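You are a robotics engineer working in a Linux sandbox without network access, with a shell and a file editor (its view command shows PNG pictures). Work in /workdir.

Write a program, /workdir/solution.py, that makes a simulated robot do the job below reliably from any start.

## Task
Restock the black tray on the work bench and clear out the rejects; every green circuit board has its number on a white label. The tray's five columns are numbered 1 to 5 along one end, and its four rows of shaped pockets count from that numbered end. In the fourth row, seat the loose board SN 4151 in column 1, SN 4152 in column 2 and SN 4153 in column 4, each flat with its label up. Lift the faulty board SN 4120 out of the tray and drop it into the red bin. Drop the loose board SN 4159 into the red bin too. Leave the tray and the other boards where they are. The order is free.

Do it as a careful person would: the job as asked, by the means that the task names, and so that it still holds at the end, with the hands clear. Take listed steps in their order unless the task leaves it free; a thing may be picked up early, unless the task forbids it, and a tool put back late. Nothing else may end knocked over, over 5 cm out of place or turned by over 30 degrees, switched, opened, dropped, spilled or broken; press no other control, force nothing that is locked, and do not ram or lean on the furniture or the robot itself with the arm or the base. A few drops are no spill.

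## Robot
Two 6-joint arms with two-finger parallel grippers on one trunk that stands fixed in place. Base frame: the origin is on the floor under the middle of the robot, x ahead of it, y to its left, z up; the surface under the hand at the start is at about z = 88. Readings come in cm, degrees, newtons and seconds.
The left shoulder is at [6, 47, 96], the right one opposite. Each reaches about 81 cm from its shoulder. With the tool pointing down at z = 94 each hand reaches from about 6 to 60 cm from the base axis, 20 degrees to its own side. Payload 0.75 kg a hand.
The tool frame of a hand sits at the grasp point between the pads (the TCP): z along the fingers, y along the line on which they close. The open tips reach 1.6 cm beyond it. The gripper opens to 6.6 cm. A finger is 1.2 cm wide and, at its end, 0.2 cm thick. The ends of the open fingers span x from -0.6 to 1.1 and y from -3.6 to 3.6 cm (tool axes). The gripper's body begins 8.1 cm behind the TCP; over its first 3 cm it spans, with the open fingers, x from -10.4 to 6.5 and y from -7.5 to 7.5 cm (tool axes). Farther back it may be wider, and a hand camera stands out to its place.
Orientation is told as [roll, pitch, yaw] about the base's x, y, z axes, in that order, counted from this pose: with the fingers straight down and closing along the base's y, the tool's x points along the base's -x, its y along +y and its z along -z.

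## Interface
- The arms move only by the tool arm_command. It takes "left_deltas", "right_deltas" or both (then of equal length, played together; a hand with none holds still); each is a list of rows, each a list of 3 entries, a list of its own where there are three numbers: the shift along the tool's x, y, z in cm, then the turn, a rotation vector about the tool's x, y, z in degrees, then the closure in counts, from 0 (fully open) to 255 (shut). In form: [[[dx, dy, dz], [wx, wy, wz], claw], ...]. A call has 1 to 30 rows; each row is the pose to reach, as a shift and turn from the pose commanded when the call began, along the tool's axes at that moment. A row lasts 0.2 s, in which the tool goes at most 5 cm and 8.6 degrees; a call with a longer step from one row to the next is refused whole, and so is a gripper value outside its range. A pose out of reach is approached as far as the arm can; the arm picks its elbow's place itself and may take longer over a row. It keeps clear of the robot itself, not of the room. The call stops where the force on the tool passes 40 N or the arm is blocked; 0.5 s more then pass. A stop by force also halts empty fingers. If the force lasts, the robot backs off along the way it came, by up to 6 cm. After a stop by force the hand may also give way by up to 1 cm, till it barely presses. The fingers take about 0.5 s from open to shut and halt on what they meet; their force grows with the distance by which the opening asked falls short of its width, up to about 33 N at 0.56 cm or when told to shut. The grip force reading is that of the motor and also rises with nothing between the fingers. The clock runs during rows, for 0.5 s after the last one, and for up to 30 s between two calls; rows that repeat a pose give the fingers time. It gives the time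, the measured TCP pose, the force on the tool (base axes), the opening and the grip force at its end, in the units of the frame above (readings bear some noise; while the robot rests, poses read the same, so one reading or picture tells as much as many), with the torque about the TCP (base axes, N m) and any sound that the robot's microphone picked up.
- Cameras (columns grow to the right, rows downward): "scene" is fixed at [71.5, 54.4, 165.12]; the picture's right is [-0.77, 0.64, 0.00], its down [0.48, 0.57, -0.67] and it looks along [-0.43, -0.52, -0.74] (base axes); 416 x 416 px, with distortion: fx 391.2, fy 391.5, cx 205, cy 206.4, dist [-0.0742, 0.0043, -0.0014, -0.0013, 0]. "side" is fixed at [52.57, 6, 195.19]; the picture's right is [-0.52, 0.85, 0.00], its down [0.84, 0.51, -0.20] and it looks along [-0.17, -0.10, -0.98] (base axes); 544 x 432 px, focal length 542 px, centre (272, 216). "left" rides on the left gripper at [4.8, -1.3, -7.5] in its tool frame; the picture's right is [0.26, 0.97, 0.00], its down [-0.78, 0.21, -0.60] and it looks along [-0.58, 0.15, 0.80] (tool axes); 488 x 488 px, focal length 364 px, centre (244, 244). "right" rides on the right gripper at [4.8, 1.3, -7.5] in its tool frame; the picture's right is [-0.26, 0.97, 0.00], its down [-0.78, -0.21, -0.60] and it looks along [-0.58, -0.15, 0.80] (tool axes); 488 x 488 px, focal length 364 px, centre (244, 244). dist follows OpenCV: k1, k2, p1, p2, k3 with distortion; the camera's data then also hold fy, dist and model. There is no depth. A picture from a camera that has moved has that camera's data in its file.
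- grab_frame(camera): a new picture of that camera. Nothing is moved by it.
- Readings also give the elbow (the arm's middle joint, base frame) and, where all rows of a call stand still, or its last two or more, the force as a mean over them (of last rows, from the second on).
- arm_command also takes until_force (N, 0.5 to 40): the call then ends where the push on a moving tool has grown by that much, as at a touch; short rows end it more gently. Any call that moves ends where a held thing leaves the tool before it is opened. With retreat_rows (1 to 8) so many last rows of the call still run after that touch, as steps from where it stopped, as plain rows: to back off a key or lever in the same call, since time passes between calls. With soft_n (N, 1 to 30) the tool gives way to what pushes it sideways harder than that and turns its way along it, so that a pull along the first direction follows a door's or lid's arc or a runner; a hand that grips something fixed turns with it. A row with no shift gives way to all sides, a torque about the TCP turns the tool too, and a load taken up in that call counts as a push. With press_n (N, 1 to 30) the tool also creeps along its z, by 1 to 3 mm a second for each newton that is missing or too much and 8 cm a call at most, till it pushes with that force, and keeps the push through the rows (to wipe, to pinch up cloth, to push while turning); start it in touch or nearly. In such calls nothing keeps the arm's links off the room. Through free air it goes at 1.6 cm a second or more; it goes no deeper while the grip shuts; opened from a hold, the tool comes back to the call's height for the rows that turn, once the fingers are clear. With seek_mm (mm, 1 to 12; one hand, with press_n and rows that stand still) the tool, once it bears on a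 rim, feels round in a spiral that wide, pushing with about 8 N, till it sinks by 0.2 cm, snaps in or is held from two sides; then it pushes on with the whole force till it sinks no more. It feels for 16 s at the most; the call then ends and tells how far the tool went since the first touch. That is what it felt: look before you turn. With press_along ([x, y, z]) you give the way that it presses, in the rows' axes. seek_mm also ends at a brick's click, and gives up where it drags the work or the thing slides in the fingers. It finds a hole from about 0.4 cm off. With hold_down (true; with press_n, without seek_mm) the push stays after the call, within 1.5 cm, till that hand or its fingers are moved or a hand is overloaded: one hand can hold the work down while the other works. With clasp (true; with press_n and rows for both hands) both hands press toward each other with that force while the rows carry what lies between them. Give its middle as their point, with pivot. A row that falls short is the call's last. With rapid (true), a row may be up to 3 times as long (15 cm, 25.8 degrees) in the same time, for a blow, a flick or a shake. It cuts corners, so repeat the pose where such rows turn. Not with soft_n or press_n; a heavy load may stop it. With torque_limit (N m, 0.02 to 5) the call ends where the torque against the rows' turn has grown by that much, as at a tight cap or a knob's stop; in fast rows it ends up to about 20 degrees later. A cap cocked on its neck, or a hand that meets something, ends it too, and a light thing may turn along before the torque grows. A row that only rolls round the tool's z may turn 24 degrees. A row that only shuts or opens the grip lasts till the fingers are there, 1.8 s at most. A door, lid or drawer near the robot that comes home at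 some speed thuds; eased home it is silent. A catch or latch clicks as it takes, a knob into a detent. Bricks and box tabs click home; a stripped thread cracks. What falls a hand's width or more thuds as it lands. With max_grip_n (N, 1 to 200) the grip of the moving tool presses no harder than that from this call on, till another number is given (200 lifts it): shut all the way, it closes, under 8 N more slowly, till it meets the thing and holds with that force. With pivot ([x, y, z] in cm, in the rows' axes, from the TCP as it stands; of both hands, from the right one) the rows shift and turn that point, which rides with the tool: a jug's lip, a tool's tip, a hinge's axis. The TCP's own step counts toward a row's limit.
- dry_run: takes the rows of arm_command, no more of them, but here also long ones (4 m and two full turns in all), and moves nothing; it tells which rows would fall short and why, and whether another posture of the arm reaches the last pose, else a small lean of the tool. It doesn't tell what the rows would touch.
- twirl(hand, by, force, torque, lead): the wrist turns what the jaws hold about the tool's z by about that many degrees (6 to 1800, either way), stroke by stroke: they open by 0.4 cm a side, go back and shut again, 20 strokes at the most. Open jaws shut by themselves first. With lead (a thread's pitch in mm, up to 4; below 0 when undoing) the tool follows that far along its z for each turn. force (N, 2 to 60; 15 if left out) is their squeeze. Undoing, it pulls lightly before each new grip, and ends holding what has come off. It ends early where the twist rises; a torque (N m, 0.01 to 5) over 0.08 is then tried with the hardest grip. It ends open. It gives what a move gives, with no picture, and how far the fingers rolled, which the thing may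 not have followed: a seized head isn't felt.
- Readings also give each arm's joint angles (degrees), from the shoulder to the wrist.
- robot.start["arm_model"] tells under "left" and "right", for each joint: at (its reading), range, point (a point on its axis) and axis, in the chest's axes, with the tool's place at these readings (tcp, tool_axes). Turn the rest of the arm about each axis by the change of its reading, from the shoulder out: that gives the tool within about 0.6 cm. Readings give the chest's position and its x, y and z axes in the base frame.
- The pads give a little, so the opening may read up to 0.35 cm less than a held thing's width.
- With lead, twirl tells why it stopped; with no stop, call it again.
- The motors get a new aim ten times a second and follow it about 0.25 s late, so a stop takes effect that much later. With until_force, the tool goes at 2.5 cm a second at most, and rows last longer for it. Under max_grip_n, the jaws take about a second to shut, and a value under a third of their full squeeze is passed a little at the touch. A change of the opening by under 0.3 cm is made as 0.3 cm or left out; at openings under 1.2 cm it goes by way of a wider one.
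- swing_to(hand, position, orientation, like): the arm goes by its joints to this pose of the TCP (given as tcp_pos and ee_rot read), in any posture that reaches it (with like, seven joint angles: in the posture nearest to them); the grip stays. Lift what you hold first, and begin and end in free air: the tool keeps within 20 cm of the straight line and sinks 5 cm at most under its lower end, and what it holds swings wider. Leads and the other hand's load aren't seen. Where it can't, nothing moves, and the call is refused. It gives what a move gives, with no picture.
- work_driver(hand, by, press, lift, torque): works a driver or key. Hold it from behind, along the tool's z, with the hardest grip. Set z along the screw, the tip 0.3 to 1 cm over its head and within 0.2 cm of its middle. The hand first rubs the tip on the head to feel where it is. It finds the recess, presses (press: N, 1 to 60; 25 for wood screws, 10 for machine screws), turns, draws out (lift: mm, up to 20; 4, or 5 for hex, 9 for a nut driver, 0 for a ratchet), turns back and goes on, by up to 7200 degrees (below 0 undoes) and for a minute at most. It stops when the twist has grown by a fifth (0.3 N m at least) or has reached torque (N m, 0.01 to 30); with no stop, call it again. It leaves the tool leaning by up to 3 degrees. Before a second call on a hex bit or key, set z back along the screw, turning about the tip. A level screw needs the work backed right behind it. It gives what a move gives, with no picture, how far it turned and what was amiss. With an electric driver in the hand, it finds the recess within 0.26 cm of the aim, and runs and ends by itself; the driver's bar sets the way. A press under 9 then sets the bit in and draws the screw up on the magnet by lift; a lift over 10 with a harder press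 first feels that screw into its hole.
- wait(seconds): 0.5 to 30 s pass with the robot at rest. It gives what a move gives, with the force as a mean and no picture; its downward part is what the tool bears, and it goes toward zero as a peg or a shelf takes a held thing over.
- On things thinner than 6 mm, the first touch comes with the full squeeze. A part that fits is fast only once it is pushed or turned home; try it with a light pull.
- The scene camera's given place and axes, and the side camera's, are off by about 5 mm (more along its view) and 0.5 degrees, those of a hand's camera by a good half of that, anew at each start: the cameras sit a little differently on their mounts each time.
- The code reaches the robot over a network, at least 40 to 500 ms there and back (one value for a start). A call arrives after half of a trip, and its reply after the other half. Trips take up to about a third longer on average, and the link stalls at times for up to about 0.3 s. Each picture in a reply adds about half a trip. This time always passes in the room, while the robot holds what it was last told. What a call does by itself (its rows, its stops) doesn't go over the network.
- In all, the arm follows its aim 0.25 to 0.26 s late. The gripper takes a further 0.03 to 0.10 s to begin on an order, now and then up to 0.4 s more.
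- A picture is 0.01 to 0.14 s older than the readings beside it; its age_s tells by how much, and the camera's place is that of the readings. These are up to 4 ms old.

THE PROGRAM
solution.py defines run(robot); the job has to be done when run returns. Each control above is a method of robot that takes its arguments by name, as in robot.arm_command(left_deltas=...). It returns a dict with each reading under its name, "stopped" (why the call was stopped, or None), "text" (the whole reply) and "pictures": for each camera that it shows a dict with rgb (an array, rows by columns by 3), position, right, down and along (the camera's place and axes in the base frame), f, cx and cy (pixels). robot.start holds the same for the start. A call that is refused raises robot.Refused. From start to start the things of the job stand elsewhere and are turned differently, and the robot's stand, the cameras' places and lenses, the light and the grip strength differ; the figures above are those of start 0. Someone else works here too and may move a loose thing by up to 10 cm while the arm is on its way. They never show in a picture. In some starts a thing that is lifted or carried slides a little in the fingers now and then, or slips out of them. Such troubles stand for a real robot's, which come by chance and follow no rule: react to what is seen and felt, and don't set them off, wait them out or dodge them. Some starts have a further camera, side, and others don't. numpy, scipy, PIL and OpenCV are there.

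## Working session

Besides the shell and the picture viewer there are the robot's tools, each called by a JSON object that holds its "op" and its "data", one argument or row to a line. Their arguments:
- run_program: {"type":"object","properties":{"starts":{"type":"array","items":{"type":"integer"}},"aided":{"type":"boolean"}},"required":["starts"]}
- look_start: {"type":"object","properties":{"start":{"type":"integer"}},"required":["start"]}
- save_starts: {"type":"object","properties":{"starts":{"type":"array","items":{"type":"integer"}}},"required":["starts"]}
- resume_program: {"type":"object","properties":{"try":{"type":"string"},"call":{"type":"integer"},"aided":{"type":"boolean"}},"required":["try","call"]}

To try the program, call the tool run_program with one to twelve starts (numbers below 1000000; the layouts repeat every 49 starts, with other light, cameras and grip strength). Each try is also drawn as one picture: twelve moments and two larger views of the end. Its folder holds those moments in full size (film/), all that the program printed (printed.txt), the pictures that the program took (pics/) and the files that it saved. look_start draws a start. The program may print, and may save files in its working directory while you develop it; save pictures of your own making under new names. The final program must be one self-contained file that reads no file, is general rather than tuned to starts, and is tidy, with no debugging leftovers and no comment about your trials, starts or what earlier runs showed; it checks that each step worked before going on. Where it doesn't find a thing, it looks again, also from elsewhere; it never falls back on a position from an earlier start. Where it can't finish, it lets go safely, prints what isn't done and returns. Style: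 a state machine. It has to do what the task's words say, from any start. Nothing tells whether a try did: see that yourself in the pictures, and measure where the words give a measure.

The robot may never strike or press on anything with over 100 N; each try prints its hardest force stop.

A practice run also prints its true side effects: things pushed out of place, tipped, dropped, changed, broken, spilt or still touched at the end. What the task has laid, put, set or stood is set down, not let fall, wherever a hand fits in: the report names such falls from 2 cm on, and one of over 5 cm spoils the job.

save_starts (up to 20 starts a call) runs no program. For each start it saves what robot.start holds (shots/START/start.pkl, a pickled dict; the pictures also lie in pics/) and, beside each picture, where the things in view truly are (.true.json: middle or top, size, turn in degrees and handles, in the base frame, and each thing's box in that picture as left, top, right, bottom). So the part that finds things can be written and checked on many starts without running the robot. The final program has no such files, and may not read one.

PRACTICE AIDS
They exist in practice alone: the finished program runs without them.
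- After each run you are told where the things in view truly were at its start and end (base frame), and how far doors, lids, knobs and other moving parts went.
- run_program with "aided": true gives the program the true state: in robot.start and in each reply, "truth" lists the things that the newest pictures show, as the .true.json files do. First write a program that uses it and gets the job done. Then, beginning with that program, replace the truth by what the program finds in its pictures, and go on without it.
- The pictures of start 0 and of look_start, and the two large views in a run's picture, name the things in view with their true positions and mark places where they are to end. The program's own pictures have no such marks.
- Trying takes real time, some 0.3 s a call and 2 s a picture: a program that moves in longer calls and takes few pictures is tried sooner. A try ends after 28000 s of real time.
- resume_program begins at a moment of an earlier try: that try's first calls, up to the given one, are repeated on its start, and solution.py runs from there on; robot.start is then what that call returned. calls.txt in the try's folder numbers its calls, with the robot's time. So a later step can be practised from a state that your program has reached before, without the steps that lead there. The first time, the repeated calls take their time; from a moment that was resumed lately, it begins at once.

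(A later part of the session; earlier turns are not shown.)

{"op": "resume_program", "data": {
  "try": "017_start59",
  "call": 83
}}

```text
start 59: the program ran to its end; ended at 819 s after 226 calls; force stops 0; side effects: none; picture: runs/021_start59/film.png
truly, at the start (base frame, cm): circuit board middle [48.6, -41.0, 88.7], turned -91.0 degrees; bench tray pocket D1 top [37.6, -29.9, 91.1], turned 90.0 degrees; circuit board middle [50.8, -49.7, 88.7], turned -85.0 degrees; bench tray pocket D2 top [37.6, -22.6, 91.1], turned 90.0 degrees; circuit board middle [47.0, 10.8, 88.7], turned 90.0 degrees; bench tray pocket D4 top [37.6, -7.9, 91.1], turned 90.0 degrees; circuit board middle [37.6, -0.5, 91.8], turned 90.0 degrees; rework bin middle [34.5, 15.8, 91.0], turned -90.0 degrees; circuit board middle [47.0, 19.8, 88.7], turned 90.0 degrees; circuit board middle [37.6, -15.2, 91.8], turned 90.0 degrees; circuit board middle [48.8, -22.6, 91.8], turned 90.0 degrees; circuit board middle [48.8, -0.5, 91.8], turned 90.0 degrees; circuit board middle [48.8, -7.8, 91.8], turned 90.0 degrees; bench tray middle [55.0, -15.2, 91.7], turned 90.0 degrees; circuit board middle [60.0, -29.9, 91.8], turned 89.0 degrees; circuit board middle [60.0, -15.2, 91.8], turned 90.0 degrees
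truly, at the end (base frame, cm): circuit board middle [37.6, -29.9, 91.8], turned 90.0 degrees; bench tray pocket D1 top [37.6, -29.9, 91.1], turned 90.0 degrees; circuit board middle [37.7, -22.6, 91.8], turned 90.0 degrees; bench tray pocket D2 top [37.6, -22.5, 91.1], turned 90.0 degrees; circuit board middle [47.0, 10.8, 88.7], turned 90.0 degrees; bench tray pocket D4 top [37.6, -7.8, 91.1], turned 90.0 degrees; circuit board middle [37.6, -0.5, 91.8], turned 90.0 degrees; rework bin middle [34.5, 15.8, 91.0], turned -90.0 degrees; circuit board middle [47.0, 19.8, 88.7], turned 90.0 degrees; white near button middle [34.4, -58.0, 90.4], slid to -0.0 (shut 0.0, open 0.4); drive switch middle [44.5, -58.5, 90.9], turned to 0.0 degrees (shut 0.0, open 90.0); black far button middle [34.4, -63.0, 90.4], slid to -0.0 (shut 0.0, open 0.4); circuit board middle [48.9, -22.6, 91.8], turned 90.0 degrees; green start button middle [59.5, 39.0, 96.1], slid to -0.0 (shut 0.0, open 0.4); circuit board middle [37.6, -15.2, 91.8], turned 90.0 degrees; clamp switch middle [44.5, -66.0, 90.9], turned to 0.0 degrees (shut 0.0, open 90.0)
truly, parts that move: tester power switch turns from 0 (shut) to 90 (open) degrees: 0 at the start, 0 to 0 on the way, 0 at the end; green start button slides from 0 (shut) to 4 (open) mm: -0 at the start, -0 to -0 on the way, -0 at the end; white near button slides from 0 (shut) to 4 (open) mm: -0 at the start, -0 to -0 on the way, -0 at the end; drive switch turns from 0 (shut) to 90 (open) degrees: 0 at the start, 0 to 0 on the way, 0 at the end; black far button slides from 0 (shut) to 4 (open) mm: -0 at the start, -0 to -0 on the way, -0 at the end; clamp switch turns from 0 (shut) to 90 (open) degrees: 0 at the start, 0 to 0 on the way, 0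 at the end; red stop button slides from 0 (shut) to 7 (open) mm: 0 at the start, 0 to 0 on the way, 0 at the end
Setback in take: the board is out of sight
The job is done.
pics 66 calls 226 sim 819 real 837
```

```bash
cd /workdir && ls -la . src dev runs | head -120 && wc -l src/*.py && cat build.py
```

```text
.:
total 192
drwxr-xr-x 14 agent agent   4096 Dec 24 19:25 .
drwxr-xr-x 22 root  root    4096 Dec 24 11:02 ..
-rw-r--r--  1 agent agent    713 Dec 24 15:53 build.py
drwxr-xr-x  2 agent agent   4096 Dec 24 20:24 dev
-rw-r--r--  1 agent agent    649 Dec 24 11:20 mont.py
drwxr-xr-x  2 agent agent   4096 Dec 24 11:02 pics
drwxr-xr-x 86 agent agent   4096 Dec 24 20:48 runs
drwxr-xr-x 42 agent agent   4096 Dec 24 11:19 shots
-rw-r--r--  1 agent agent    449 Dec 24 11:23 snaps.py
-rw-r--r--  1 agent agent 116855 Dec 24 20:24 solution.py
drwxr-xr-x  2 agent agent   4096 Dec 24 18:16 src
drwxr-xr-x  2 agent agent   4096 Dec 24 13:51 src_007
drwxr-xr-x  2 agent agent   4096 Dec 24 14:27 src_008
drwxr-xr-x  2 agent agent   4096 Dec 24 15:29 src_010
drwxr-xr-x  2 agent agent   4096 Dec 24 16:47 src_012
drwxr-xr-x  2 agent agent   4096 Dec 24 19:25 src_017
drwxr-xr-x  3 agent agent   4096 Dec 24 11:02 start0
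-rw-r--r--  1 agent agent    333 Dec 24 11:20 truth.py
drwxr-xr-x  2 agent agent   4096 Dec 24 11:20 v

dev:
total 48836
drwxr-xr-x  2 agent agent     4096 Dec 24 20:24 .
drwxr-xr-x 14 agent agent     4096 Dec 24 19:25 ..
-rw-r--r--  1 agent agent   350225 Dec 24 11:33 board60.png
-rw-r--r--  1 agent agent   325608 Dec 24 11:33 boardtop60.png
-rw-r--r--  1 agent agent     2032 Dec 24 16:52 core.py
-rw-r--r--  1 agent agent     6939 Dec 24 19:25 debug.py
-rw-r--r--  1 agent agent     1460 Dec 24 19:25 drop.py
-rw-r--r--  1 agent agent     8561 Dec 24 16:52 e1.py
-rw-r--r--  1 agent agent     3432 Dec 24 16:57 e2.py
-rw-r--r--  1 agent agent    15794 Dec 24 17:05 e3.py
-rw-r--r--  1 agent agent     1694 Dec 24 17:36 e4.py
-rw-r--r--  1 agent agent     2177 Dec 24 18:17 e5.py
-rw-r--r--  1 agent agent     6955 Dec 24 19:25 e6.py
-rw-r--r--  1 agent agent     1609 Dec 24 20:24 e7.py
-rw-r--r--  1 agent agent      313 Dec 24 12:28 ed.py
-rw-r--r--  1 agent agent     2056 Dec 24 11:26 explib.py
-rw-r--r--  1 agent agent     6068 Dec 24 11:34 face.txt
-rw-r--r--  1 agent agent 20429369 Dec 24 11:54 labels.pkl
-rw-r--r--  1 agent agent     1270 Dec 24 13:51 layouts.py
-rw-r--r--  1 agent agent     2145 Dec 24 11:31 mkboard.py
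-rw-r--r--  1 agent agent     3264 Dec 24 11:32 mkboard2.py
-rw-r--r--  1 agent agent     1280 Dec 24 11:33 mkboard3.py
-rw-r--r--  1 agent agent      794 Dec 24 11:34 mkdata.py
-rw-r--r--  1 agent agent     1727 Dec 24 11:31 poses0.pkl
-rw-r--r--  1 agent agent     1218 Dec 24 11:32 poses1.pkl
-rw-r--r--  1 agent agent     1727 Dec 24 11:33 poses2.pkl
-rw-r--r--  1 agent agent     1382 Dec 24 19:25 resume.py
-rw-r--r--  1 agent agent      574 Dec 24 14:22 sb.py
-rw-r--r--  1 agent agent     1106 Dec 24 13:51 show.py
-rw-r--r--  1 agent agent      706 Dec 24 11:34 t1.py
-rw-r--r--  1 agent agent      837 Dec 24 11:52 t10.py
-rw-r--r--  1 agent agent      368 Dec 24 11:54 t11.py
-rw-r--r--  1 agent agent     1481 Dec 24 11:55 t12.py
-rw-r--r--  1 agent agent     1184 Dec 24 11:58 t13.py
-rw-r--r--  1 agent agent     1047 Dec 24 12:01 t14.py
-rw-r--r--  1 agent agent      510 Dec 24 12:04 t15.py
-rw-r--r--  1 agent agent      672 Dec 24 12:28 t16.py
-rw-r--r--  1 agent agent     1252 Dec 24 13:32 t17.py
-rw-r--r--  1 agent agent      324 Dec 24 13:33 t18.py
-rw-r--r--  1 agent agent     1273 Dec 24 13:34 t19.py
-rw-r--r--  1 agent agent     1739 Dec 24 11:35 t2.py
-rw-r--r--  1 agent agent      853 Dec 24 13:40 t20.py
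-rw-r--r--  1 agent agent      738 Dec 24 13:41 t21.py
-rw-r--r--  1 agent agent     1439 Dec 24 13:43 t22.py
-rw-r--r--  1 agent agent     1435 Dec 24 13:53 t23.py
-rw-r--r--  1 agent agent      488 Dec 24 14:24 t24.py
-rw-r--r--  1 agent agent      963 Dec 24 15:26 t25.py
-rw-r--r--  1 agent agent      560 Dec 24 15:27 t26.py
-rw-r--r--  1 agent agent     1571 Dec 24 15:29 t27.py
-rw-r--r--  1 agent agent      943 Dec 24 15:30 t28.py
-rw-r--r--  1 agent agent     1092 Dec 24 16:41 t29.py
-rw-r--r--  1 agent agent     1053 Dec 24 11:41 t3.py
-rw-r--r--  1 agent agent      390 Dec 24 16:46 t30.py
-rw-r--r--  1 agent agent      687 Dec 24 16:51 t31.py
-rw-r--r--  1 agent agent      302 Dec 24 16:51 t32.py
-rw-r--r--  1 agent agent      727 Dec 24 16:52 t33.py
-rw-r--r--  1 agent agent      451 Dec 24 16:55 t34.py
-rw-r--r--  1 agent agent      622 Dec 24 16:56 t35.py
-rw-r--r--  1 agent agent      177 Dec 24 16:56 t36.py
-rw-r--r--  1 agent agent      304 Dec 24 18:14 t37.py
-rw-r--r--  1 agent agent     1057 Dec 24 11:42 t4.py
-rw-r--r--  1 agent agent      441 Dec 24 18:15 t40.py
-rw-r--r--  1 agent agent      457 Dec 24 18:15 t41.py
-rw-r--r--  1 agent agent      790 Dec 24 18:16 t42.py
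-rw-r--r--  1 agent agent      972 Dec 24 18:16 t43.py
-rw-r--r--  1 agent agent      506 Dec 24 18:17 t44.py
-rw-r--r--  1 agent agent     1053 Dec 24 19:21 t45.py
-rw-r--r--  1 agent agent     1372 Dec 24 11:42 t5.py
-rw-r--r--  1 agent agent      709 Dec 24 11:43 t6.py
-rw-r--r--  1 agent agent     1707 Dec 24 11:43 t7.py
-rw-r--r--  1 agent agent     3501 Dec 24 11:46 t8.py
-rw-r--r--  1 agent agent      518 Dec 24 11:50 t9.py
-rw-r--r--  1 agent agent 28580646 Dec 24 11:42 trayviews.pkl

runs:
total 360
drwxr-xr-x 86 agent agent  4096 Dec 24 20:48 .
drwxr-xr-x 14 agent agent  4096 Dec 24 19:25 ..
drwxr-xr-x  4 agent agent  4096 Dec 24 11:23 003_start0
drwxr-xr-x  4 agent agent  4096 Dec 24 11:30 004_start0
drwxr-xr-x  4 agent agent  4096 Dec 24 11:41 005_start0
drwxr-xr-x  4 agent agent  4096 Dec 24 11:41 005_start13
drwxr-xr-x  4 agent agent  4096 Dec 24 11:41 005_start3
drwxr-xr-x  4 agent agent  4096 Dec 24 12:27 006_start0
drwxr-xr-x  4 agent agent  4096 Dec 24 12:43 007_start0
drwxr-xr-x  4 agent agent 12288 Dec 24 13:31 007_start10
drwxr-xr-x  4 agent agent  4096 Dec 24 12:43 007_start5
drwxr-xr-x  4 agent agent  4096 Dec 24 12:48 007_start6
drwxr-xr-x  4 agent agent  4096 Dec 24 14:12 008_start0
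drwxr-xr-x  4 agent agent  4096 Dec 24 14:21 008_start10
drwxr-xr-x  4 agent agent  4096 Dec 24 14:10 008_start12
drwxr-xr-x  4 agent agent  4096 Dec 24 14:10 008_start15
drwxr-xr-x  4 agent agent  4096 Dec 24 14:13 008_start2
drwxr-xr-x  4 agent agent  4096 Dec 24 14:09 008_start23
drwxr-xr-x  4 agent agent  4096 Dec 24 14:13 008_start36
    24 src/00_head.py
   116 src/10_geom.py
   143 src/20_view.py
    75 src/25_hand.py
    58 src/28_label.py
   209 src/30_board.py
    83 src/40_tray.py
    76 src/45_bin.py
    19 src/47_tester.py
   241 src/50_arm.py
   199 src/60_scene.py
   178 src/65_grip.py
   588 src/70_job.py
  2009 total
import glob,sys,textwrap
parts=[open(f).read().strip('\n') for f in sorted(glob.glob('/workdir/src/*.py'))]
face=open('/workdir/dev/face.txt').read().replace('\n','')
data="# ---------------------------------------------------------------- data\n\n# The top face of a board, as a JPEG picture on FACE_GRID.\nBOARD_FACE = (\n"+'\n'.join("    '%s'"%l for l in textwrap.wrap(face,116))+")\n"
s='\n\n\n'.join(parts)+'\n\n\n'+data
if 'dev' in sys.argv: s+=open('/workdir/dev/debug.py').read()
for a in sys.argv[1:]:
    if a.endswith('.py'): s+=open('/workdir/dev/'+a).read()
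    if '=' in a: s+='\n'+a+'\n'
open('/workdir/solution.py','w').write(s)
compile(s,'solution.py','exec'); print(len(s.splitlines()),'lines')
```

```bash
cd /workdir && cat src/00_head.py src/10_geom.py src/20_view.py src/25_hand.py
```

```text
"""Restocks the tray with three circuit boards and drops two rejects into the red bin.

The hand cameras find everything. The tray's pockets also serve to calibrate the arms' joints. Boards are held by their
connector, and each one is steered into its pocket with pictures that show the board and the pocket's rim together.
"""
import base64
import itertools
import math
from collections import namedtuple

import cv2
import numpy as np
from scipy.optimize import least_squares, minimize
from scipy.spatial.transform import Rotation

BIN = 'bin'
# Each board's number, whether it begins in the tray, and where it belongs: a pocket (row, column) or the bin.
ORDERS = [(4151, False, (4, 1)), (4152, False, (4, 2)), (4153, False, (4, 4)), (4159, False, BIN), (4120, True, BIN)]
BENCH = 88.0


class Setback(Exception):
    """A step didn't work."""

# ---------------------------------------------------------------- geometry (cm, degrees)

def pose(R=None, p=(0, 0, 0)):
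    T = np.eye(4)
    T[:3, :3] = np.eye(3) if R is None else R
    T[:3, 3] = p
    return T


def inv(T):
    return pose(T[:3, :3].T, -T[:3, :3].T @ T[:3, 3])


def apply(T, points):
    return np.asarray(points, float) @ T[:3, :3].T + T[:3, 3]


def turn(vector):
    """Rotation matrix of a rotation vector in degrees."""
    return cv2.Rodrigues(np.radians(np.asarray(vector, float)))[0]


def turn_vector(R):
    return Rotation.from_matrix(R[:3, :3]).as_rotvec(degrees=True)


def twist(v):
    """Pose of a small motion: three shifts, three turns in radians."""
    return pose(cv2.Rodrigues(np.asarray(v[3:6], float))[0], v[:3])


def flat(x, y, z, yaw):
    return pose(turn((0, 0, yaw)), (x, y, z))


def raised(T, height):
    return pose(T[:3, :3], T[:3, 3] + (0, 0, height))


def between(A, B, share):
    return pose(A[:3, :3] @ turn(share * turn_vector(A[:3, :3].T @ B[:3, :3])), A[:3, 3] + share * (B[:3, 3] - A[:3, 3]))


def rotation_of(axes):
    """The rotation whose x, y and z axes are these rounded rows."""
    u, _, v = np.linalg.svd(np.array(axes, float).T)
    return u @ v


def yaw_of(T):
    return math.degrees(math.atan2(T[1, 0], T[0, 0]))


def tilt_of(T):
    return math.degrees(math.acos(np.clip(T[2, 2], -1, 1)))


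def slope_of(T):
    return 90 - abs(90 - tilt_of(T))


def upturned(T):
    return T[2, 2] < 0


def wrap(angle):
    return (angle + 180) % 360 - 180


def gap(A, B):
    """Distance and angle between two poses."""
    return np.linalg.norm(A[:3, 3] - B[:3, 3]), np.linalg.norm(turn_vector(A[:3, :3].T @ B[:3, :3]))


def box_corners(x0, x1, y0, y1, z0, z1):
    return np.array([(x, y, z) for x in (x0, x1) for y in (y0, y1) for z in (z0, z1)], float)


def beyond(*excess):
    """Distance from a region, given by how much points exceed each of its bounds; below zero inside it."""
    excess = np.array(excess)
    return np.linalg.norm(np.maximum(excess, 0), axis=0) + np.minimum(excess.max(axis=0), 0)


def box_distance(points, *bounds):
    """Distance of points from a box, or from a rectangle if there are only four bounds."""
    return beyond(*(np.maximum(low - x, x - high) for x, low, high in zip(np.transpose(points), bounds[::2], bounds[1::2])))


def wall_distance(points, outer, inner, top):
    """The least distance of points from the walls of an open box, on that side of them where the lowest point is."""
    flat_points = np.abs(points[:, :2])
    if np.all(flat_points[points[:, 2].argmin()] < np.add(outer, inner) / 2):
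        beside = -beyond(*(flat_points - inner).T)
    else:
        beside = beyond(*(flat_points - outer).T)
    return beyond(beside, points[:, 2] - top).min()


def level_distance(a, b):
    return math.hypot(a[0] - b[0], a[1] - b[1])


def blur(image, sigma):
    return cv2.GaussianBlur(image, (0, 0), sigma) if sigma > 0.3 else image


def square(size):
    return np.ones((size, size), np.uint8)


def fill_hull(mask, pixels, value):
    pixels = np.clip(np.asarray(pixels), -1e4, 1e4)
    cv2.fillConvexPoly(mask, cv2.convexHull(np.round(pixels * 16).astype(np.int32)), value, shift=4)


# ---------------------------------------------------------------- pictures

class View:
    """One picture, without distortion. `camera` is its pose in the base frame, as far as it is known."""

    def __init__(self, picture):
        self.K = np.array([[picture['f'], 0, picture['cx'] - 0.5],
                           [0, picture.get('fy', picture['f']), picture['cy'] - 0.5], [0, 0, 1.0]])
        rgb = np.ascontiguousarray(picture['rgb'])
        if picture.get('dist') is not None:
            rgb = cv2.undistort(rgb, self.K, np.asarray(picture['dist'], float))
        self.rgb = rgb.astype(np.float32)
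        self.size = rgb.shape[1], rgb.shape[0]
        axes = np.array([picture['right'], picture['down'], picture['along']], float).T
        self.camera = pose(Rotation.from_matrix(axes).as_matrix(), picture['position'])
        self.clear = np.ones(rgb.shape[:2], np.uint8)
        self.features = features(self.rgb)
        self.green = (blur(self.features[..., 1], 3) > 0.035).astype(np.uint8)
        self.yellow, self.tint = yellowness(self.rgb)

    def pixels(self, points):
        """Pixels of points that are given in the camera's frame."""
        q = np.asarray(points) @ self.K.T
        return q[..., :2] / np.maximum(q[..., 2:], 0.05)

    def shows(self, points):
        """Which of these points (camera frame) are well inside the picture and not behind the fingers."""
        at = self.pixels(points)
        shown = (points[:, 2] > 3) & np.all((at >= 6) & (at <= np.array(self.size) - 7), axis=1)
        shown[shown] = self.clear[at[shown, 1].astype(int), at[shown, 0].astype(int)] > 0
        return shown

    def on_level(self, pixels, z):
        """Where the rays through these pixels meet the height z."""
        rays = np.c_[pixels, np.ones(len(pixels))] @ (self.camera[:3, :3] @ np.linalg.inv(self.K)).T
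        return self.camera[:3, 3] + rays * ((z - self.camera[2, 3]) / np.minimum(rays[:, 2], -1e-3))[:, None]

    def rectify(self, image, T, grid, mode=cv2.INTER_LINEAR):
        """Resamples a picture on a grid in the plane z = 0 of the pose T (camera frame)."""
        H = self.K @ T[:3, [0, 1, 3]] @ grid.to_plane
        return cv2.warpPerspective(image, H, grid.size, flags=mode | cv2.WARP_INVERSE_MAP)

    def plain(self, level):
        """The smooth areas that are as yellow as the back of a board, at this level or more."""
        areas = ((self.tint > level) & (self.tint < 0.15)).astype(np.uint8)
        return cv2.dilate(cv2.morphologyEx(areas, cv2.MORPH_OPEN, square(9)), square(7)) * self.clear

    def green_area(self, T, x, y):
        """How many square cm of a rectangle with these half sides, about the pose T (base frame), look like a board."""
        return self.rectify(self.clear * self.green, inv(self.camera) @ T, Grid(-x, x, -y, y, 4), cv2.INTER_NEAREST).sum() / 16


class Grid:
    """Samples of a plane: rows run along its x, columns along its y."""

    def __init__(self, x0, x1, y0, y1, per_cm):
        self.per_cm = per_cm
        self.size = round((y1 - y0) * per_cm), round((x1 - x0) * per_cm)
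        step = 1 / per_cm
        self.to_plane = np.array([[0, step, x0 + step / 2], [step, 0, y0 + step / 2], [0, 0, 1]])
        self.y, self.x = np.meshgrid(y0 + step * (np.arange(self.size[0]) + 0.5),
                                     x0 + step * (np.arange(self.size[1]) + 0.5))

    def pixels(self, points):
        return (np.asarray(points)[:, 1::-1] - self.to_plane[1::-1, 2]) * self.per_cm


def features(rgb):
    """Two channels that depend little on the light: log brightness and greenness."""
    r, g, b = cv2.split(rgb)
    total = r + g + b
    return cv2.merge([np.log(total / 3 + 12), np.clip((g - (r + 3 * b) / 4) / (total + 90), 0, 0.12)])


def yellowness(rgb):
    """How yellow a picture is: as a logarithm to find edges in, and as a share of the brightness where it is smooth."""
    r, g, b = cv2.split(blur(rgb, 0.8))
    yellow, total = np.minimum(r, g) - b, r + g + b + 90
    smooth = cv2.morphologyEx(np.log(total), cv2.MORPH_GRADIENT, square(5)) < 0.1
    return np.log(np.maximum(yellow + 40, 25)), blur(yellow / total, 1.5) * (smooth & (g > 0.8 * r))


def edge_points(lines, spacing):
    """Points and tangents along these lines of the plane z = 0."""
    points, tangents = [], []
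    for line in lines:
        line = np.c_[line, np.zeros(len(line))]
        for a, b in zip(line, line[1:]):
            n = max(1, round(np.linalg.norm(b - a) / spacing))
            points += [a + (k + 0.5) / n * (b - a) for k in range(n)]
            tangents += [(b - a) / np.linalg.norm(b - a)] * n
    return np.array(points), np.array(tangents)


def find_edges(view, image, T, points, tangents, reach):
    """Looks, across each model edge, for the step from dark (left of the tangent) to bright.

    Gives the pixels found, the edges' normals in the picture and the heights of the steps."""
    at = view.pixels(apply(T, points))
    along = view.pixels(apply(T, points + 0.02 * tangents)) - at
    along /= np.linalg.norm(along, axis=1, keepdims=True) + 1e-9
    normals = np.c_[-along[:, 1], along[:, 0]]
    steps = np.arange(-reach - 3, reach + 4)
    line = at[:, None] + steps[:, None] * normals[:, None]
    profile = np.mean([np.exp(cv2.remap(image, (line + k * along[:, None]).astype(np.float32), None, cv2.INTER_LINEAR))
                       for k in (-1.5, 0, 1.5)], axis=0)
    bright, dark = profile[:, 3:-1] + 0.5 * profile[:, 4:], profile[:, 1:-3] + 0.5 * profile[:, :-4]
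    before, peak, after = ((bright - dark)[:, k:k + 2 * reach + 1] for k in range(3))
    step = np.log(bright / dark)[:, 1:-1] * (peak >= np.maximum(before, after))
    k = np.argmax(np.minimum(step, 0.3 + 0.1 * step) * (1 - 0.5 * (steps[3:-3] / reach) ** 2), axis=1)
    before, peak, after, step = (a[np.arange(len(k)), k] for a in (before, peak, after, step))
    offset = steps[k + 3] + np.clip(0.5 * (before - after) / np.minimum(before - 2 * peak + after, -1e-6), -1, 1)
    return at + offset[:, None] * normals, normals, step


def fit_edges(view, image, T, points, tangents, reaches, prior, shown):
    """Refines the pose T (camera frame) of an edge model; `shown` tells which of its points can be seen.

    Gives the pose, the points that were looked for, those that were found, and the pose's information matrix."""
    looked = found = np.zeros(len(points), bool)
    A = np.zeros((6, 6))
    for reach in reaches:
        looked = shown(T)
        found = np.zeros(len(points), bool)
        if looked.sum() < 12:
            break
        model = points[looked]
        target, normals, step = find_edges(view, image, T, model, tangents[looked], reach)
        for scale in (reach, 0.5 * reach, 0.3 * reach):
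            P = apply(T, model)
            at = view.pixels(P)
            error = np.sum((target - at) * normals, axis=1)
            weight = np.clip(step / 0.25, 0, 1) * np.clip(1 - (error / max(scale, 1.2)) ** 2, 0, 1) ** 2
            d = (normals @ view.K[:2] - np.outer(np.sum(normals * at, axis=1), [0, 0, 1])) / P[:, 2:] @ T[:3, :3]
            J = np.c_[d, np.cross(model, d)]
            A = (J.T * weight) @ J / max(scale / 2, 1) ** 2
            off = inv(T) @ prior[0]
            b = J.T @ (weight * error) / max(scale / 2, 1) ** 2 + prior[1] @ np.r_[off[:3, 3], np.radians(turn_vector(off))]
            T = T @ twist(np.linalg.solve(A + prior[1], b))
        found[looked] = (step > 0.1) & (np.abs(error) < 1.2)
    return T, looked, found, A


# ---------------------------------------------------------------- the hand (tool frame)

FULL_OPENING, EMPTY = 6.6, 0.6         # shut fingers hold no connector below the second opening
TIP = np.array([0.37, 0, 1.66])
PIVOT = TIP - (0, 0, 0.5)              # a held board swings about this point
WRIST = np.array([0, 0, -20.0])
# Sections of a finger: z, its span in x, and its span in y counted from half the opening.
FINGER = [(1.66, -0.2, 0.95, 0.0, 0.22), (-2.2, -1.4, 2.1, 0.28, 2.1), (-4.6, -2.2, 3.3, 0.4, 2.7),
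          (-6.0, -2.3, 2.8, 0.4, 2.7)]
FINGER_CORNERS = np.array([(x, y, z) for z, x0, x1, y0, y1 in FINGER for x in (x0, x1) for y in (y0, y1)])
FINGER_EDGES = np.vstack([(1 - u) * FINGER_CORNERS[:-4] + u * FINGER_CORNERS[4:] for u in np.r_[0:0.25:0.02, 0.3:1:7j]])
# Faces of the gripper's body that look toward the fingertips: spans in x and y, and z.
BODY_FACES = [(-2.7, 2.7, -7.5, 7.5, -8.0), (3.0, 6.5, -3.0, 3.0, -6.5), (-10.4, -4.0, -4.5, 4.5, -9.5)]
BODY = np.array([(x, y, z) for x0, x1, y0, y1, z in BODY_FACES
                 for x in np.linspace(x0, x1, 5) for y in np.linspace(y0, y1, 11)])
MOUNTS = {'left': pose(turn((-31.164, -23.989, 72.442)), (4.82, -1.29, -7.45)),
          'right': pose(turn((-25.691, -33.379, 100.8)), (4.82, 1.29, -7.45))}


def downward(pitch, yaw):
    """Orientation of a tool that points down; with a pitch above zero its camera looks more steeply."""
    return turn((0, 0, yaw)) @ turn((0, pitch, 0)) @ np.diag([-1.0, 1, -1])


def claw_for(opening):
    return round(255 * max(1 - opening / FULL_OPENING, 0))


def righting(tool):
    """The rotation vector that would make a leaning tool point straight down."""
    axis = np.cross(tool[:3, 2], (0, 0, -1))
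    return axis * (180 - tilt_of(tool)) / (np.linalg.norm(axis) + 1e-9)


def swung(load, angle):
    """A held board's pose after it has turned between the fingers."""
    R = turn((0, angle, 0))
    return pose(R, PIVOT - R @ PIVOT) @ load


def finger_points(opening, side, points):
    return (points + (0, opening / 2, 0)) * (1, side, 1)


def hand_points(opening):
    """Points on the gripper's body and on the edges of the fingers."""
    return np.vstack([BODY] + [finger_points(opening, side, FINGER_EDGES) for side in (-1, 1)])


def hide_fingers(view, mount, opening):
    """Marks the fingers in a hand camera's picture; `mount` is the camera's pose in the tool frame."""
    for side in (-1, 1):
        corners = finger_points(opening, side, FINGER_CORNERS)
        for k in range(0, len(corners) - 4, 4):
            fill_hull(view.clear, view.pixels(apply(inv(mount), corners[k:k + 8])), 0)
    view.clear = cv2.erode(view.clear, square(9))


def fit_mount(views, mount):
    """The camera's pose on the hand, from the outline of the open fingers; None if that isn't clear."""
    weights = [np.exp(4 * (blur(view.features[..., 0], 12) - 5)) for view in views]
    backlit = sum(w * view.features[..., 0] for w, view in zip(weights, views)) / sum(weights)
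    points, tangents = [], []
    for side in (-1, 1):
        back, front = np.array([(-0.15, side * 3.32, 1.66), (0.9, side * 3.32, 1.66)])
        flank = (0.78, side * 0.84, -3) if side * mount[1, 3] > 0 else (0.89, side * 0.22, -3)
        for a, b in ((back + (-0.89, side * 0.22, -3), back), (back, front), (front, front + flank)):
            points += [a + u * (b - a) for u in np.linspace(0.12, 0.88, 12)]
            tangents += [side * (a - b) / np.linalg.norm(a - b)] * 12
    points, tangents = np.array(points), np.array(tangents)
    prior = inv(mount), np.diag([1 / 0.3 ** 2] * 3 + [1 / 0.004 ** 2] * 3)
    fits = [fit_edges(views[0], backlit, flat(x, y, 0, 0) @ inv(mount), points, tangents, (16, 10, 6, 4, 3), prior,
                      lambda T: np.ones(len(points), bool)) for x, y in itertools.product(np.linspace(-0.7, 0.7, 5), repeat=2)]
    T, _, found, _ = max(fits, key=lambda fit: fit[2].sum())
    return inv(T) if found.reshape(6, 12).mean(axis=1).min() > 0.6 else None
```

```bash
cd /workdir && cat src/28_label.py src/30_board.py src/40_tray.py
```

```text
# ---------------------------------------------------------------- the label

SIX = [(9.2, 11.4), (8, 13.1), (6.1, 13.5), (3.3, 12.2), (2, 7), (2.9, 2), (5.9, 0.6), (8.6, 1.7), (9.6, 4.6), (8.6, 7.3),
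       (6.1, 8.3), (3.4, 7.4), (2.1, 5.3)]
DIGIT_STROKES = [      # in a cell 11.4 wide; the digits are 14.1 high
    [(5.7, 0.6), (2.8, 2), (1.7, 7), (2.8, 12.1), (5.7, 13.5), (8.6, 12.1), (9.7, 7), (8.6, 2), (5.7, 0.6)],
    [(2.3, 10.9), (6.05, 13.5), (6.05, 0.7), (2.2, 0.7), (9.8, 0.7)],
    [(2.1, 10.6), (3.2, 12.7), (5.7, 13.5), (8.2, 12.7), (9.2, 10.3), (8.2, 7.7), (3.5, 3.6), (1.9, 0.7), (9.7, 0.7)],
    [(2, 10.8), (3.1, 12.8), (5.7, 13.5), (8.2, 12.7), (9.2, 10.5), (8, 8.2), (4.9, 7.2), (8.4, 6.3), (9.6, 3.9), (8.4, 1.4),
     (5.7, 0.6), (2.9, 1.4), (1.7, 3.3)],
    [(7.9, 0.6), (7.9, 13.5), (1.2, 3.9), (10.2, 3.9)],
    [(9, 13.3), (2.9, 13.3), (2.3, 7), (4, 8.1), (6, 8.4), (8.6, 7.3), (9.6, 4.6), (8.5, 1.7), (5.6, 0.6), (3, 1.2), (1.8, 2.8)],
    SIX,
    [(1.7, 13.3), (9.6, 13.3), (6.3, 7.5), (4.9, 3.4), (4.6, 0.6)],
    [(5.7, 7.3), (3.1, 8.3), (2.2, 10.6), (3.2, 12.8), (5.7, 13.5), (8.2, 12.8), (9.2, 10.6), (8.3, 8.3), (5.7, 7.3), (2.8, 6.3),
     (1.8, 3.9), (2.8, 1.4), (5.7, 0.6), (8.6, 1.4), (9.6, 3.9), (8.6, 6.3), (5.7, 7.3)],
    [(11.4 - x, 14.1 - y) for x, y in SIX]]
LABEL = (3.6, 1.2, 0)
LABEL_GRID = Grid(3.25, 3.925, 0.5, 2.025, 40)
DIGIT_PITCH = 13       # samples of that grid


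def digit_pictures(sigma):
    pictures = []
    for stroke in DIGIT_STROKES:
        paper = np.full((170, 194), 255, np.uint8)
        cv2.polylines(paper, [np.int32([(40 + 10 * x, 156 - 10 * y) for x, y in stroke])], False, 0, 16)
        small = cv2.resize(paper.astype(np.float32), (22, 19), interpolation=cv2.INTER_AREA)
        pictures.append(blur(small, sigma)[:, 5:17].copy())
    return pictures


DIGITS = [digit_pictures(sigma) for sigma in (0.9, 1.3, 1.8)]


def read_label(view, T):
    """Evidence for the ten digits in each of the four places of a label; T is the board's pose (camera frame)."""
    worth = min((28 - np.linalg.norm(apply(T, LABEL)) * 364 / view.K[0, 0]) / 8, 1.5)
    if worth <= 0 or shows_back(T) or view.rectify(view.clear, T, LABEL_GRID, cv2.INTER_NEAREST).min() == 0:
        return np.zeros((4, 10))
    label = view.rectify(view.rgb, T, LABEL_GRID, cv2.INTER_CUBIC).mean(axis=2)
    readings = []
    for digits in DIGITS:
        match = np.stack([cv2.matchTemplate(label, digit, cv2.TM_CCOEFF_NORMED) for digit in digits])
        shifts = match.shape[2] - 3 * DIGIT_PITCH
        places = np.stack([match[:, :, k * DIGIT_PITCH:k * DIGIT_PITCH + shifts] for k in range(4)])
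        total = places.max(axis=1).mean(axis=0)
        row, shift = np.unravel_index(total.argmax(), total.shape)
        readings.append(places[:, :, row, max(shift - 1, 0):shift + 2].max(axis=2))
    scores = max(readings, key=lambda reading: reading.max(axis=1).mean())
    return -np.log(1.02 - scores) * worth * (scores.max(axis=1).min() > 0.68)


def number_from(evidence):
    """The number that the evidence shows, or None while a digit is in doubt."""
    second, best = np.sort(evidence, axis=1)[:, -2:].T
    return int(evidence.argmax(axis=1) @ [1000, 100, 10, 1]) if (best - second).min() > 0.4 else None

# ---------------------------------------------------------------- the circuit board
# Board frame: origin in the middle of the top face, x from the connector to the label, z up.

BOARD_OUTLINE = np.array([(-4.6, -2.9), (4.6, -2.9), (4.6, 2.9), (-1.4, 2.9), (-1.4, 1.0), (-4.6, 1.0)])
BOARD_CORNERS = np.c_[BOARD_OUTLINE, np.zeros(6)]
BOARD_EDGES = edge_points([np.vstack([BOARD_OUTLINE, BOARD_OUTLINE[:1]])], 0.3)
BOARD_THICKNESS = 0.16
BOARD_BOX = box_corners(-4.6, 4.6, -2.9, 2.9, -BOARD_THICKNESS, 1.2)
CONNECTOR = (-4.27, -2.56, -2.7, 0.87, 0, 1.2)
TALL_PARTS = [CONNECTOR, (-2.56, -1.95, -2.4, 0.5, 0, 0.7), (1.3, 2.3, -2.4, -1.4, 0, 1.0), (2.9, 3.9, -2.2, -1.2, 0, 1.0)]
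LOW_PARTS = [(-0.85, -0.35, -2.05, -0.85, 0, 0.25), (-1.35, -0.6, -0.3, 0.25, 0, 0.3), (-0.92, -0.05, 1.42, 2.52, 0, 0.35),
             (0.65, 1.72, -0.25, 0.8, 0, 0.15), (0.92, 1.52, 1.47, 2.28, 0, 0.35), (1.98, 2.88, 1.76, 2.23, 0, 0.35),
             (2.43, 2.82, -0.82, -0.05, 0, 0.2)]
FACE_GRID = Grid(-5.1, 5.1, -3.4, 3.4, 15)
COARSE = [(5.0, 24, 4, 12), (2.5, 14, 3, 10)]     # stages of alignment: blur, window, stride, rounds
FINE = [(1.3, 8, 2, 8), (0.6, 5, 1, 8)]

Sighting = namedtuple('Sighting', 'pose match share')


def shows_back(T):
    """Whether a board at this pose (camera frame) has its back to the camera."""
    return inv(T)[2, 3] < 0


class BoardFinder:
    """Finds boards in a picture: a top face by laying a picture of it over it, a plain back by its outline."""

    def __init__(self):
        face = cv2.imdecode(np.frombuffer(base64.b64decode(BOARD_FACE), np.uint8), cv2.IMREAD_COLOR)
        self.face = features(face[..., ::-1].astype(np.float32))
        body = np.zeros(self.face.shape[:2], np.uint8)
        cv2.fillPoly(body, [np.round(FACE_GRID.pixels(BOARD_OUTLINE) * 16).astype(np.int32)], 1, shift=4)
        self.body = cv2.erode(body, square(3))
        self.kernels = [(yaw, self.kernel(yaw)) for yaw in range(0, 360, 15)]

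    def kernel(self, yaw):
        """Matched filter for a turned board, at 3 samples a cm; a perfect match gives about 1."""
        grid = Grid(-6.5, 6.5, -6.5, 6.5, 3)
        H = np.linalg.inv(FACE_GRID.to_plane) @ flat(0, 0, 0, -yaw)[:3, :3] @ grid.to_plane
        face, body = (cv2.warpPerspective(blur(a, 3), H, grid.size, flags=cv2.INTER_LINEAR | cv2.WARP_INVERSE_MAP)
                      for a in (self.face, self.body.astype(np.float32)))
        around = cv2.dilate(body, square(5))
        dark = (face[..., 0] - (face[..., 0] * body).sum() / body.sum()) * (body > 0.9)
        dark -= dark.sum() * body / body.sum()
        green = (face[..., 1] - 0.8 * (face[..., 1] * around).sum() / around.sum()) * around
        return cv2.merge([0.5 * dark / (dark ** 2).sum(), 0.5 * green / (green * face[..., 1]).sum()])

    def share(self, view, mask, T):
        """How much of a board at the pose T (camera frame) lies in this mask of the picture."""
        return float((view.rectify(mask, T, FACE_GRID, cv2.INTER_NEAREST) * self.body).sum() / self.body.sum())

    def usable(self, view, T, fine):
        """Per channel, the samples of the face that this picture shows undisturbed."""
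        eye = inv(T)[:3, 3]
        seen = view.rectify(view.clear, T, FACE_GRID, cv2.INTER_NEAREST)
        level = np.ones_like(seen)
        for part in TALL_PARTS + LOW_PARTS if fine else TALL_PARTS[2:]:
            c = box_corners(*part)
            fill_hull(level, FACE_GRID.pixels(c + (c - eye) * c[:, 2:] / (eye[2] - c[:, 2:])), 0)
        if fine:
            inner = seen * cv2.erode(level, square(2)) * self.body
            return cv2.merge([inner, inner]).astype(np.float32)
        return cv2.merge([seen * level * self.body * (FACE_GRID.x > -2.0).astype(np.uint8), seen * level]).astype(np.float32)

    @staticmethod
    def contrast(image, mask, sigma, window, stride):
        """Band-passed copy of an image with the same contrast everywhere; only masked samples count."""
        def shrink(a):
            return blur(a, sigma)[::stride, ::stride]

        def mean(a):
            return blur(a * weight, window / stride) / (blur(weight, window / stride) + 1e-4)
        weight = shrink(mask)
        band = shrink(image * mask) / (weight + 1e-4)
        band -= mean(band)
        return band / np.sqrt(mean(band ** 2) + np.float32([0.03, 0.006]) ** 2), weight

    def align(self, view, T, stages):
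        """Refines a top face's pose T (camera frame). Gives the pose, the match (-1 to 1) and the share in view."""
        match = share = 0.0
        for sigma, window, stride, rounds in stages:
            eye = inv(T)[:3, 3]
            if T[2, 3] < 4 or eye[2] < max(2.5, 0.2 * np.linalg.norm(eye)):
                return T, -1.0, 0.0
            fine = stride == 1
            mask = self.usable(view, T, fine)
            share = self.share(view, view.clear, T)
            if share < 0.12:
                return T, -1.0, share
            coarseness = FACE_GRID.per_cm * T[2, 3] / view.K[0, 0]
            source = blur(view.features, 0.4 / coarseness)
            model, weight = self.contrast(self.face, mask, math.hypot(sigma, 0.6 * coarseness), window, stride)
            use = weight > 0.6
            x, y = FACE_GRID.x[::stride, ::stride, None], FACE_GRID.y[::stride, ::stride, None]
            for _ in range(rounds):
                seen, _ = self.contrast(view.rectify(source, T, FACE_GRID), mask, sigma, window, stride)
                error = (model - seen) * use
                trust = use * np.float32([1, 0.3 if fine else 1]) / (1 + (blur(error ** 2, 1.5 + 2 / stride) / 0.6) ** 2)
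                gx, gy = np.gradient((model + seen) * (0.5 * FACE_GRID.per_cm / stride), axis=(0, 1))
                eye = inv(T)[:3, 3]
                gz = (gx * (x - eye[0]) + gy * (y - eye[1])) / eye[2]
                J = np.stack([gx, gy, gz, gz * y, -gz * x, gy * x - gx * y], -1)[use]
                weighted = J * trust[use][:, None]
                step = np.linalg.solve(weighted.T @ J + np.diag([1, 1, 1, 30, 30, 30]), weighted.T @ error[use])
                step /= max(1, np.abs(step[:3]).max() / 1.0, np.abs(step[3:]).max() / 0.15)
                T = T @ twist(step)
                if np.abs(step[:3]).max() + 4 * np.abs(step[3:]).max() < 0.004 * stride ** 2:
                    break
            channel = use & np.array([True, not fine])
            a, b = model[channel], seen[channel]
            match = float(a @ b / (np.linalg.norm(a) * np.linalg.norm(b) + 1e-6))
        return T, match, share

    def fit_back(self, view, T, reaches, doubt):
        """The back of a board near the pose T (camera frame), which is uncertain by `doubt` cm; or None."""
        points, tangents = BOARD_EDGES[0] - (0, 0, BOARD_THICKNESS / 2), BOARD_EDGES[1]
        prior = T, np.diag(1 / (doubt * np.array([1, 1, 1, 0.15, 0.15, 0.15])) ** 2)
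        T, looked, found, _ = fit_edges(view, view.yellow, T, points, tangents, reaches, prior, lambda T: view.shows(apply(T, points)))
        share = self.share(view, view.clear, T)
        if found.sum() < 20 or share < 0.12 or not shows_back(T):
            return None
        match = found.sum() / looked.sum() * self.share(view, view.plain(0.005), T) / share
        return Sighting(T, match, share) if match > 0.55 else None

    def measure(self, view, T):
        """The board near the pose T (camera frame) as a Sighting, or None."""
        if shows_back(T):
            return self.fit_back(view, T, (20, 12, 7, 4, 3), 1.0)
        T, match, _ = self.align(view, T, COARSE)
        return self.refine(view, T) if match > 0.45 else None

    def refine(self, view, T):
        if shows_back(T):
            return self.fit_back(view, T, (10, 6, 4, 3), 0.25)
        T, match, share = self.align(view, T, FINE)
        return Sighting(T, match, share) if match > 0.55 else None

    def outline_guesses(self, view, patch, mirror):
        """The poses (camera frame) at which a board's outline fills a patch; `mirror` is -1 for its top face."""
        model = np.c_[FACE_GRID.x[self.body > 0], FACE_GRID.y[self.body > 0]][::17]
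        pixels = np.argwhere(patch)[:, ::-1]
        rounded = np.linalg.inv(np.linalg.cholesky(np.cov(model.T)))
        stretched = np.linalg.cholesky(np.cov(pixels.T) + np.eye(2))

        def placed(points, yaw):
            A = stretched @ turn((0, 0, yaw))[:2, :2] @ np.diag([1, mirror]) @ rounded
            return pixels.mean(axis=0) + (points - model.mean(axis=0)) @ A.T

        def cover(yaw):
            return cv2.remap(patch, placed(model, yaw)[None].astype(np.float32), None, cv2.INTER_NEAREST).sum()
        best = max(range(0, 360, 5), key=cover)
        for yaw in best, max(range(best + 135, best + 225, 5), key=cover):
            _, turns, shifts, _ = cv2.solvePnPGeneric(BOARD_CORNERS, placed(BOARD_OUTLINE, yaw), view.K, None, flags=cv2.SOLVEPNP_IPPE)
            yield from (twist(np.r_[shift.ravel(), vector.ravel()]) for vector, shift in zip(turns, shifts))

    def search_patches(self, view, mask, mirror, floor, found):
        """Adds to `found` the boards, at any tilt but above the floor, that fill the largest other patches of a mask."""
        for sighting in found:
            if mirror < 0 or shows_back(sighting.pose):
                fill_hull(mask, view.pixels(apply(sighting.pose, BOARD_CORNERS)), 0)
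        count, labels, stats, _ = cv2.connectedComponentsWithStats(cv2.morphologyEx(mask, cv2.MORPH_OPEN, square(11)))
        areas = stats[:, cv2.CC_STAT_AREA]
        for label in sorted(np.flatnonzero(areas[1:] > 1500) + 1, key=lambda label: -areas[label])[:3]:
            guesses = self.outline_guesses(view, (labels == label).astype(np.uint8), mirror)
            sightings = [self.measure(view, T) for T in guesses if 8 < T[2, 3] < 50 and (view.camera @ T)[2, 3] > floor - 12]
            sightings = [s for s in sightings if s and s.match > 0.7 and s.share > 0.65
                         and apply(view.camera @ s.pose, BOARD_CORNERS)[:, 2].min() > floor]
            if sightings:
                best = max(sightings, key=lambda s: s.match)
                found += [best] * all(gap(best.pose, s.pose)[0] > 2.5 or gap(best.pose, s.pose)[1] > 90 for s in found)

    def guesses(self, view, z, reach=48):
        """Likely poses (base frame) of boards that lie about level at the height z, the best first."""
        x, y = view.camera[:2, 3]
        grid = Grid(x - reach, x + reach, y - reach, y + reach, 3)
        T = inv(view.camera) @ flat(0, 0, z, 0)
        ahead = (T[2, 0] * grid.x + T[2, 1] * grid.y + T[2, 3]) > 5
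        seen = view.rectify(view.clear, T, grid, cv2.INTER_NEAREST) * ahead
        top = view.rectify(blur(view.features, 40 / (view.camera[2, 3] - z)), T, grid)
        green = top[..., 1] * seen
        dark = (top[..., 0] - blur(top[..., 0] * seen, 5) / (blur(seen.astype(np.float32), 5) + 1e-3)) * seen
        best, best_yaw = np.zeros(seen.shape, np.float32), np.zeros(seen.shape)
        for yaw, kernel in self.kernels:
            score = cv2.filter2D(green, -1, kernel[..., 1]) + cv2.filter2D(dark * (blur(green, 3) > 0.015), -1, kernel[..., 0])
            best_yaw[score > best] = yaw
            best = np.maximum(best, score)
        peaks = np.argwhere((best == cv2.dilate(best, square(9))) & (best > 0.12) & (blur(green, 4) > 0.015))
        peaks = sorted(map(tuple, peaks), key=lambda at: -best[at])[:24]
        return [flat(grid.x[at], grid.y[at], z, best_yaw[at]) for at in peaks]

    def search(self, view, heights):
        """All boards in a picture, as Sightings."""
        found = []
        for z in heights:
            for guess in self.guesses(view, z):
                if any(np.linalg.norm(view.pixels(s.pose[:3, 3]) - view.pixels((inv(view.camera) @ guess)[:3, 3]))
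                       < 2.5 * view.K[0, 0] / s.pose[2, 3] for s in found):
                    continue
                for yaw in (0, 180, 25, -25):
                    sighting = self.measure(view, inv(view.camera) @ guess @ flat(0, 0, 0, yaw))
                    if sighting:
                        if all(gap(sighting.pose, s.pose)[0] > 2.5 for s in found):
                            found.append(sighting)
                        break
        green = cv2.morphologyEx(view.green, cv2.MORPH_CLOSE, square(15)) * view.clear
        for mask, mirror in ((view.plain(0.04), 1), (view.plain(0.012), 1), (green, -1)):
            self.search_patches(view, mask, mirror, min(heights) - 1.3, found)
        return found


# ---------------------------------------------------------------- the tray
# Tray frame: origin in the middle of the insert's top, x toward the numbered end, y toward column 5.

POCKETS = [(row, column) for row in range(1, 5) for column in range(1, 6)]
INSERT_HEIGHT = 4.35
SEAT_DEPTH = 1.09
TRAY_OUTER, TRAY_INNER, TRAY_RIM = (29.0, 21.0), (27.3, 19.3), 3.2
POCKET_OUTLINE = [[(-4.9, -2.6), (-4.9, -2.0)], [(-4.95, -1.87), (-5.25, -1.77), (-5.5, -1.4), (-5.55, -1.0), (-5.5, -0.6),
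                  (-5.25, -0.23), (-4.95, -0.13)], [(-4.9, 0.0), (-4.9, 0.7)], [(-4.35, 1.24), (-1.8, 1.24)],
                  [(-1.68, 1.35), (-1.68, 2.6)], [(-1.1, 3.15), (4.35, 3.15)], [(4.9, 2.6), (4.9, -2.6)],
                  [(4.35, -3.15), (-4.35, -3.15)]]


def pocket_middle(row, column):
    return np.transpose([16.2 - 11.2 * (row - 1), 7.35 * (column - 3), 0 * row])


def seat(row, column):
    """Pose of a seated board in the tray's frame."""
    return pose(None, pocket_middle(row, column) - (0, 0, SEAT_DEPTH))


def insert_distance(points):
    """The least distance of points (tray frame) from the insert with its pockets; height counts fourfold."""
    row = np.clip(np.round(1 + (16.2 - points[:, 0]) / 11.2), 1, 4)
    column = np.clip(np.round(3 + points[:, 1] / 7.35), 1, 5)
    x, y = (points - pocket_middle(row, column))[:, :2].T
    beside = [-box_distance(np.c_[x, y], -4.9, 4.9, -3.15, 1.24), -box_distance(np.c_[x, y], -1.68, 4.9, -3.15, 3.15),
              beyond(*(np.abs(points[:, :2]) - TRAY_OUTER).T)]
    return beyond(np.max(beside, axis=0), 4 * points[:, 2]).min()


def pocket_edges(cells):
    """Points and tangents on the rims of these pockets."""
    points, tangents = edge_points(POCKET_OUTLINE, 0.35)
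    return np.vstack([points + pocket_middle(*cell) for cell in cells]), np.vstack([-tangents] * len(cells))


def spread(point, shift, angle):
    """Covariance of a pose that is uncertain by `shift` cm and `angle` degrees about this point of its frame."""
    lever = np.eye(6)
    lever[:3, 3:] = np.cross(np.eye(3), point)
    return lever @ np.diag([shift ** 2] * 3 + [math.radians(angle) ** 2] * 3) @ lever.T


def fit_pockets(view, T, cells, reaches, covariance):
    """Fits pocket rims, starting from the tray's pose T (camera frame) with this covariance.

    Gives the pose, for each pocket the number of points looked for and found, and the new covariance."""
    points, tangents = pocket_edges(cells)

    def shown(T):
        P = apply(T, points)
        return view.shows(P) & (np.linalg.norm(P, axis=1) < min(60, 2.6 * inv(T)[2, 3]))
    image = view.features[..., 0] - 12 * np.maximum(view.features[..., 1] - 0.02, 0)
    prior = np.linalg.inv(covariance)
    T, looked, found, information = fit_edges(view, image, T, points, tangents, reaches, (T, prior), shown)
    return T, *(a.reshape(len(cells), -1).sum(axis=1) for a in (looked, found)), np.linalg.inv(prior + information / 4)


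def find_tray(view, sightings, expected=None):
    """The tray's pose (camera frame), from a board in one of its pockets and the extent of the pockets' lattice.

    A roughly expected pose helps where the picture shows too little of the lattice's ends."""
    cells = [(row, column) for row in range(-3, 6) for column in range(-4, 7)]
    for sighting in sorted(sightings, key=lambda s: s.pose[2, 3] / s.share):
        T = sighting.pose @ inv(seat(1, 1))
        for span, reaches in ((0, (5, 3)), (1, (7, 4)), (2, (7, 4)), (5, (5, 3))):
            near = [cell for cell in cells if max(abs(cell[0] - 1), abs(cell[1] - 1)) <= span]
            T, looked, found, _ = fit_pockets(view, T, near, reaches, spread(pocket_middle(1, 1), 0.5, 1))
            if found[near.index((1, 1))] < max(20, 0.5 * looked[near.index((1, 1))]):
                break
        else:
            support = dict(zip(cells, found - 0.35 * looked))
            scores = {p: sum(support[r - p[0] + 1, c - p[1] + 1] for r, c in POCKETS) for p in POCKETS}
            for pocket in POCKETS if expected is not None else ():
                scores[pocket] += 40 * (gap(expected @ seat(*pocket), sighting.pose)[0] < 3.5)
            second, best = sorted(POCKETS, key=scores.get)[-2:]
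            if scores[best] > 100 and scores[best] - scores[second] > 25:
                return T @ seat(1, 1) @ inv(seat(*best))
    return None
```

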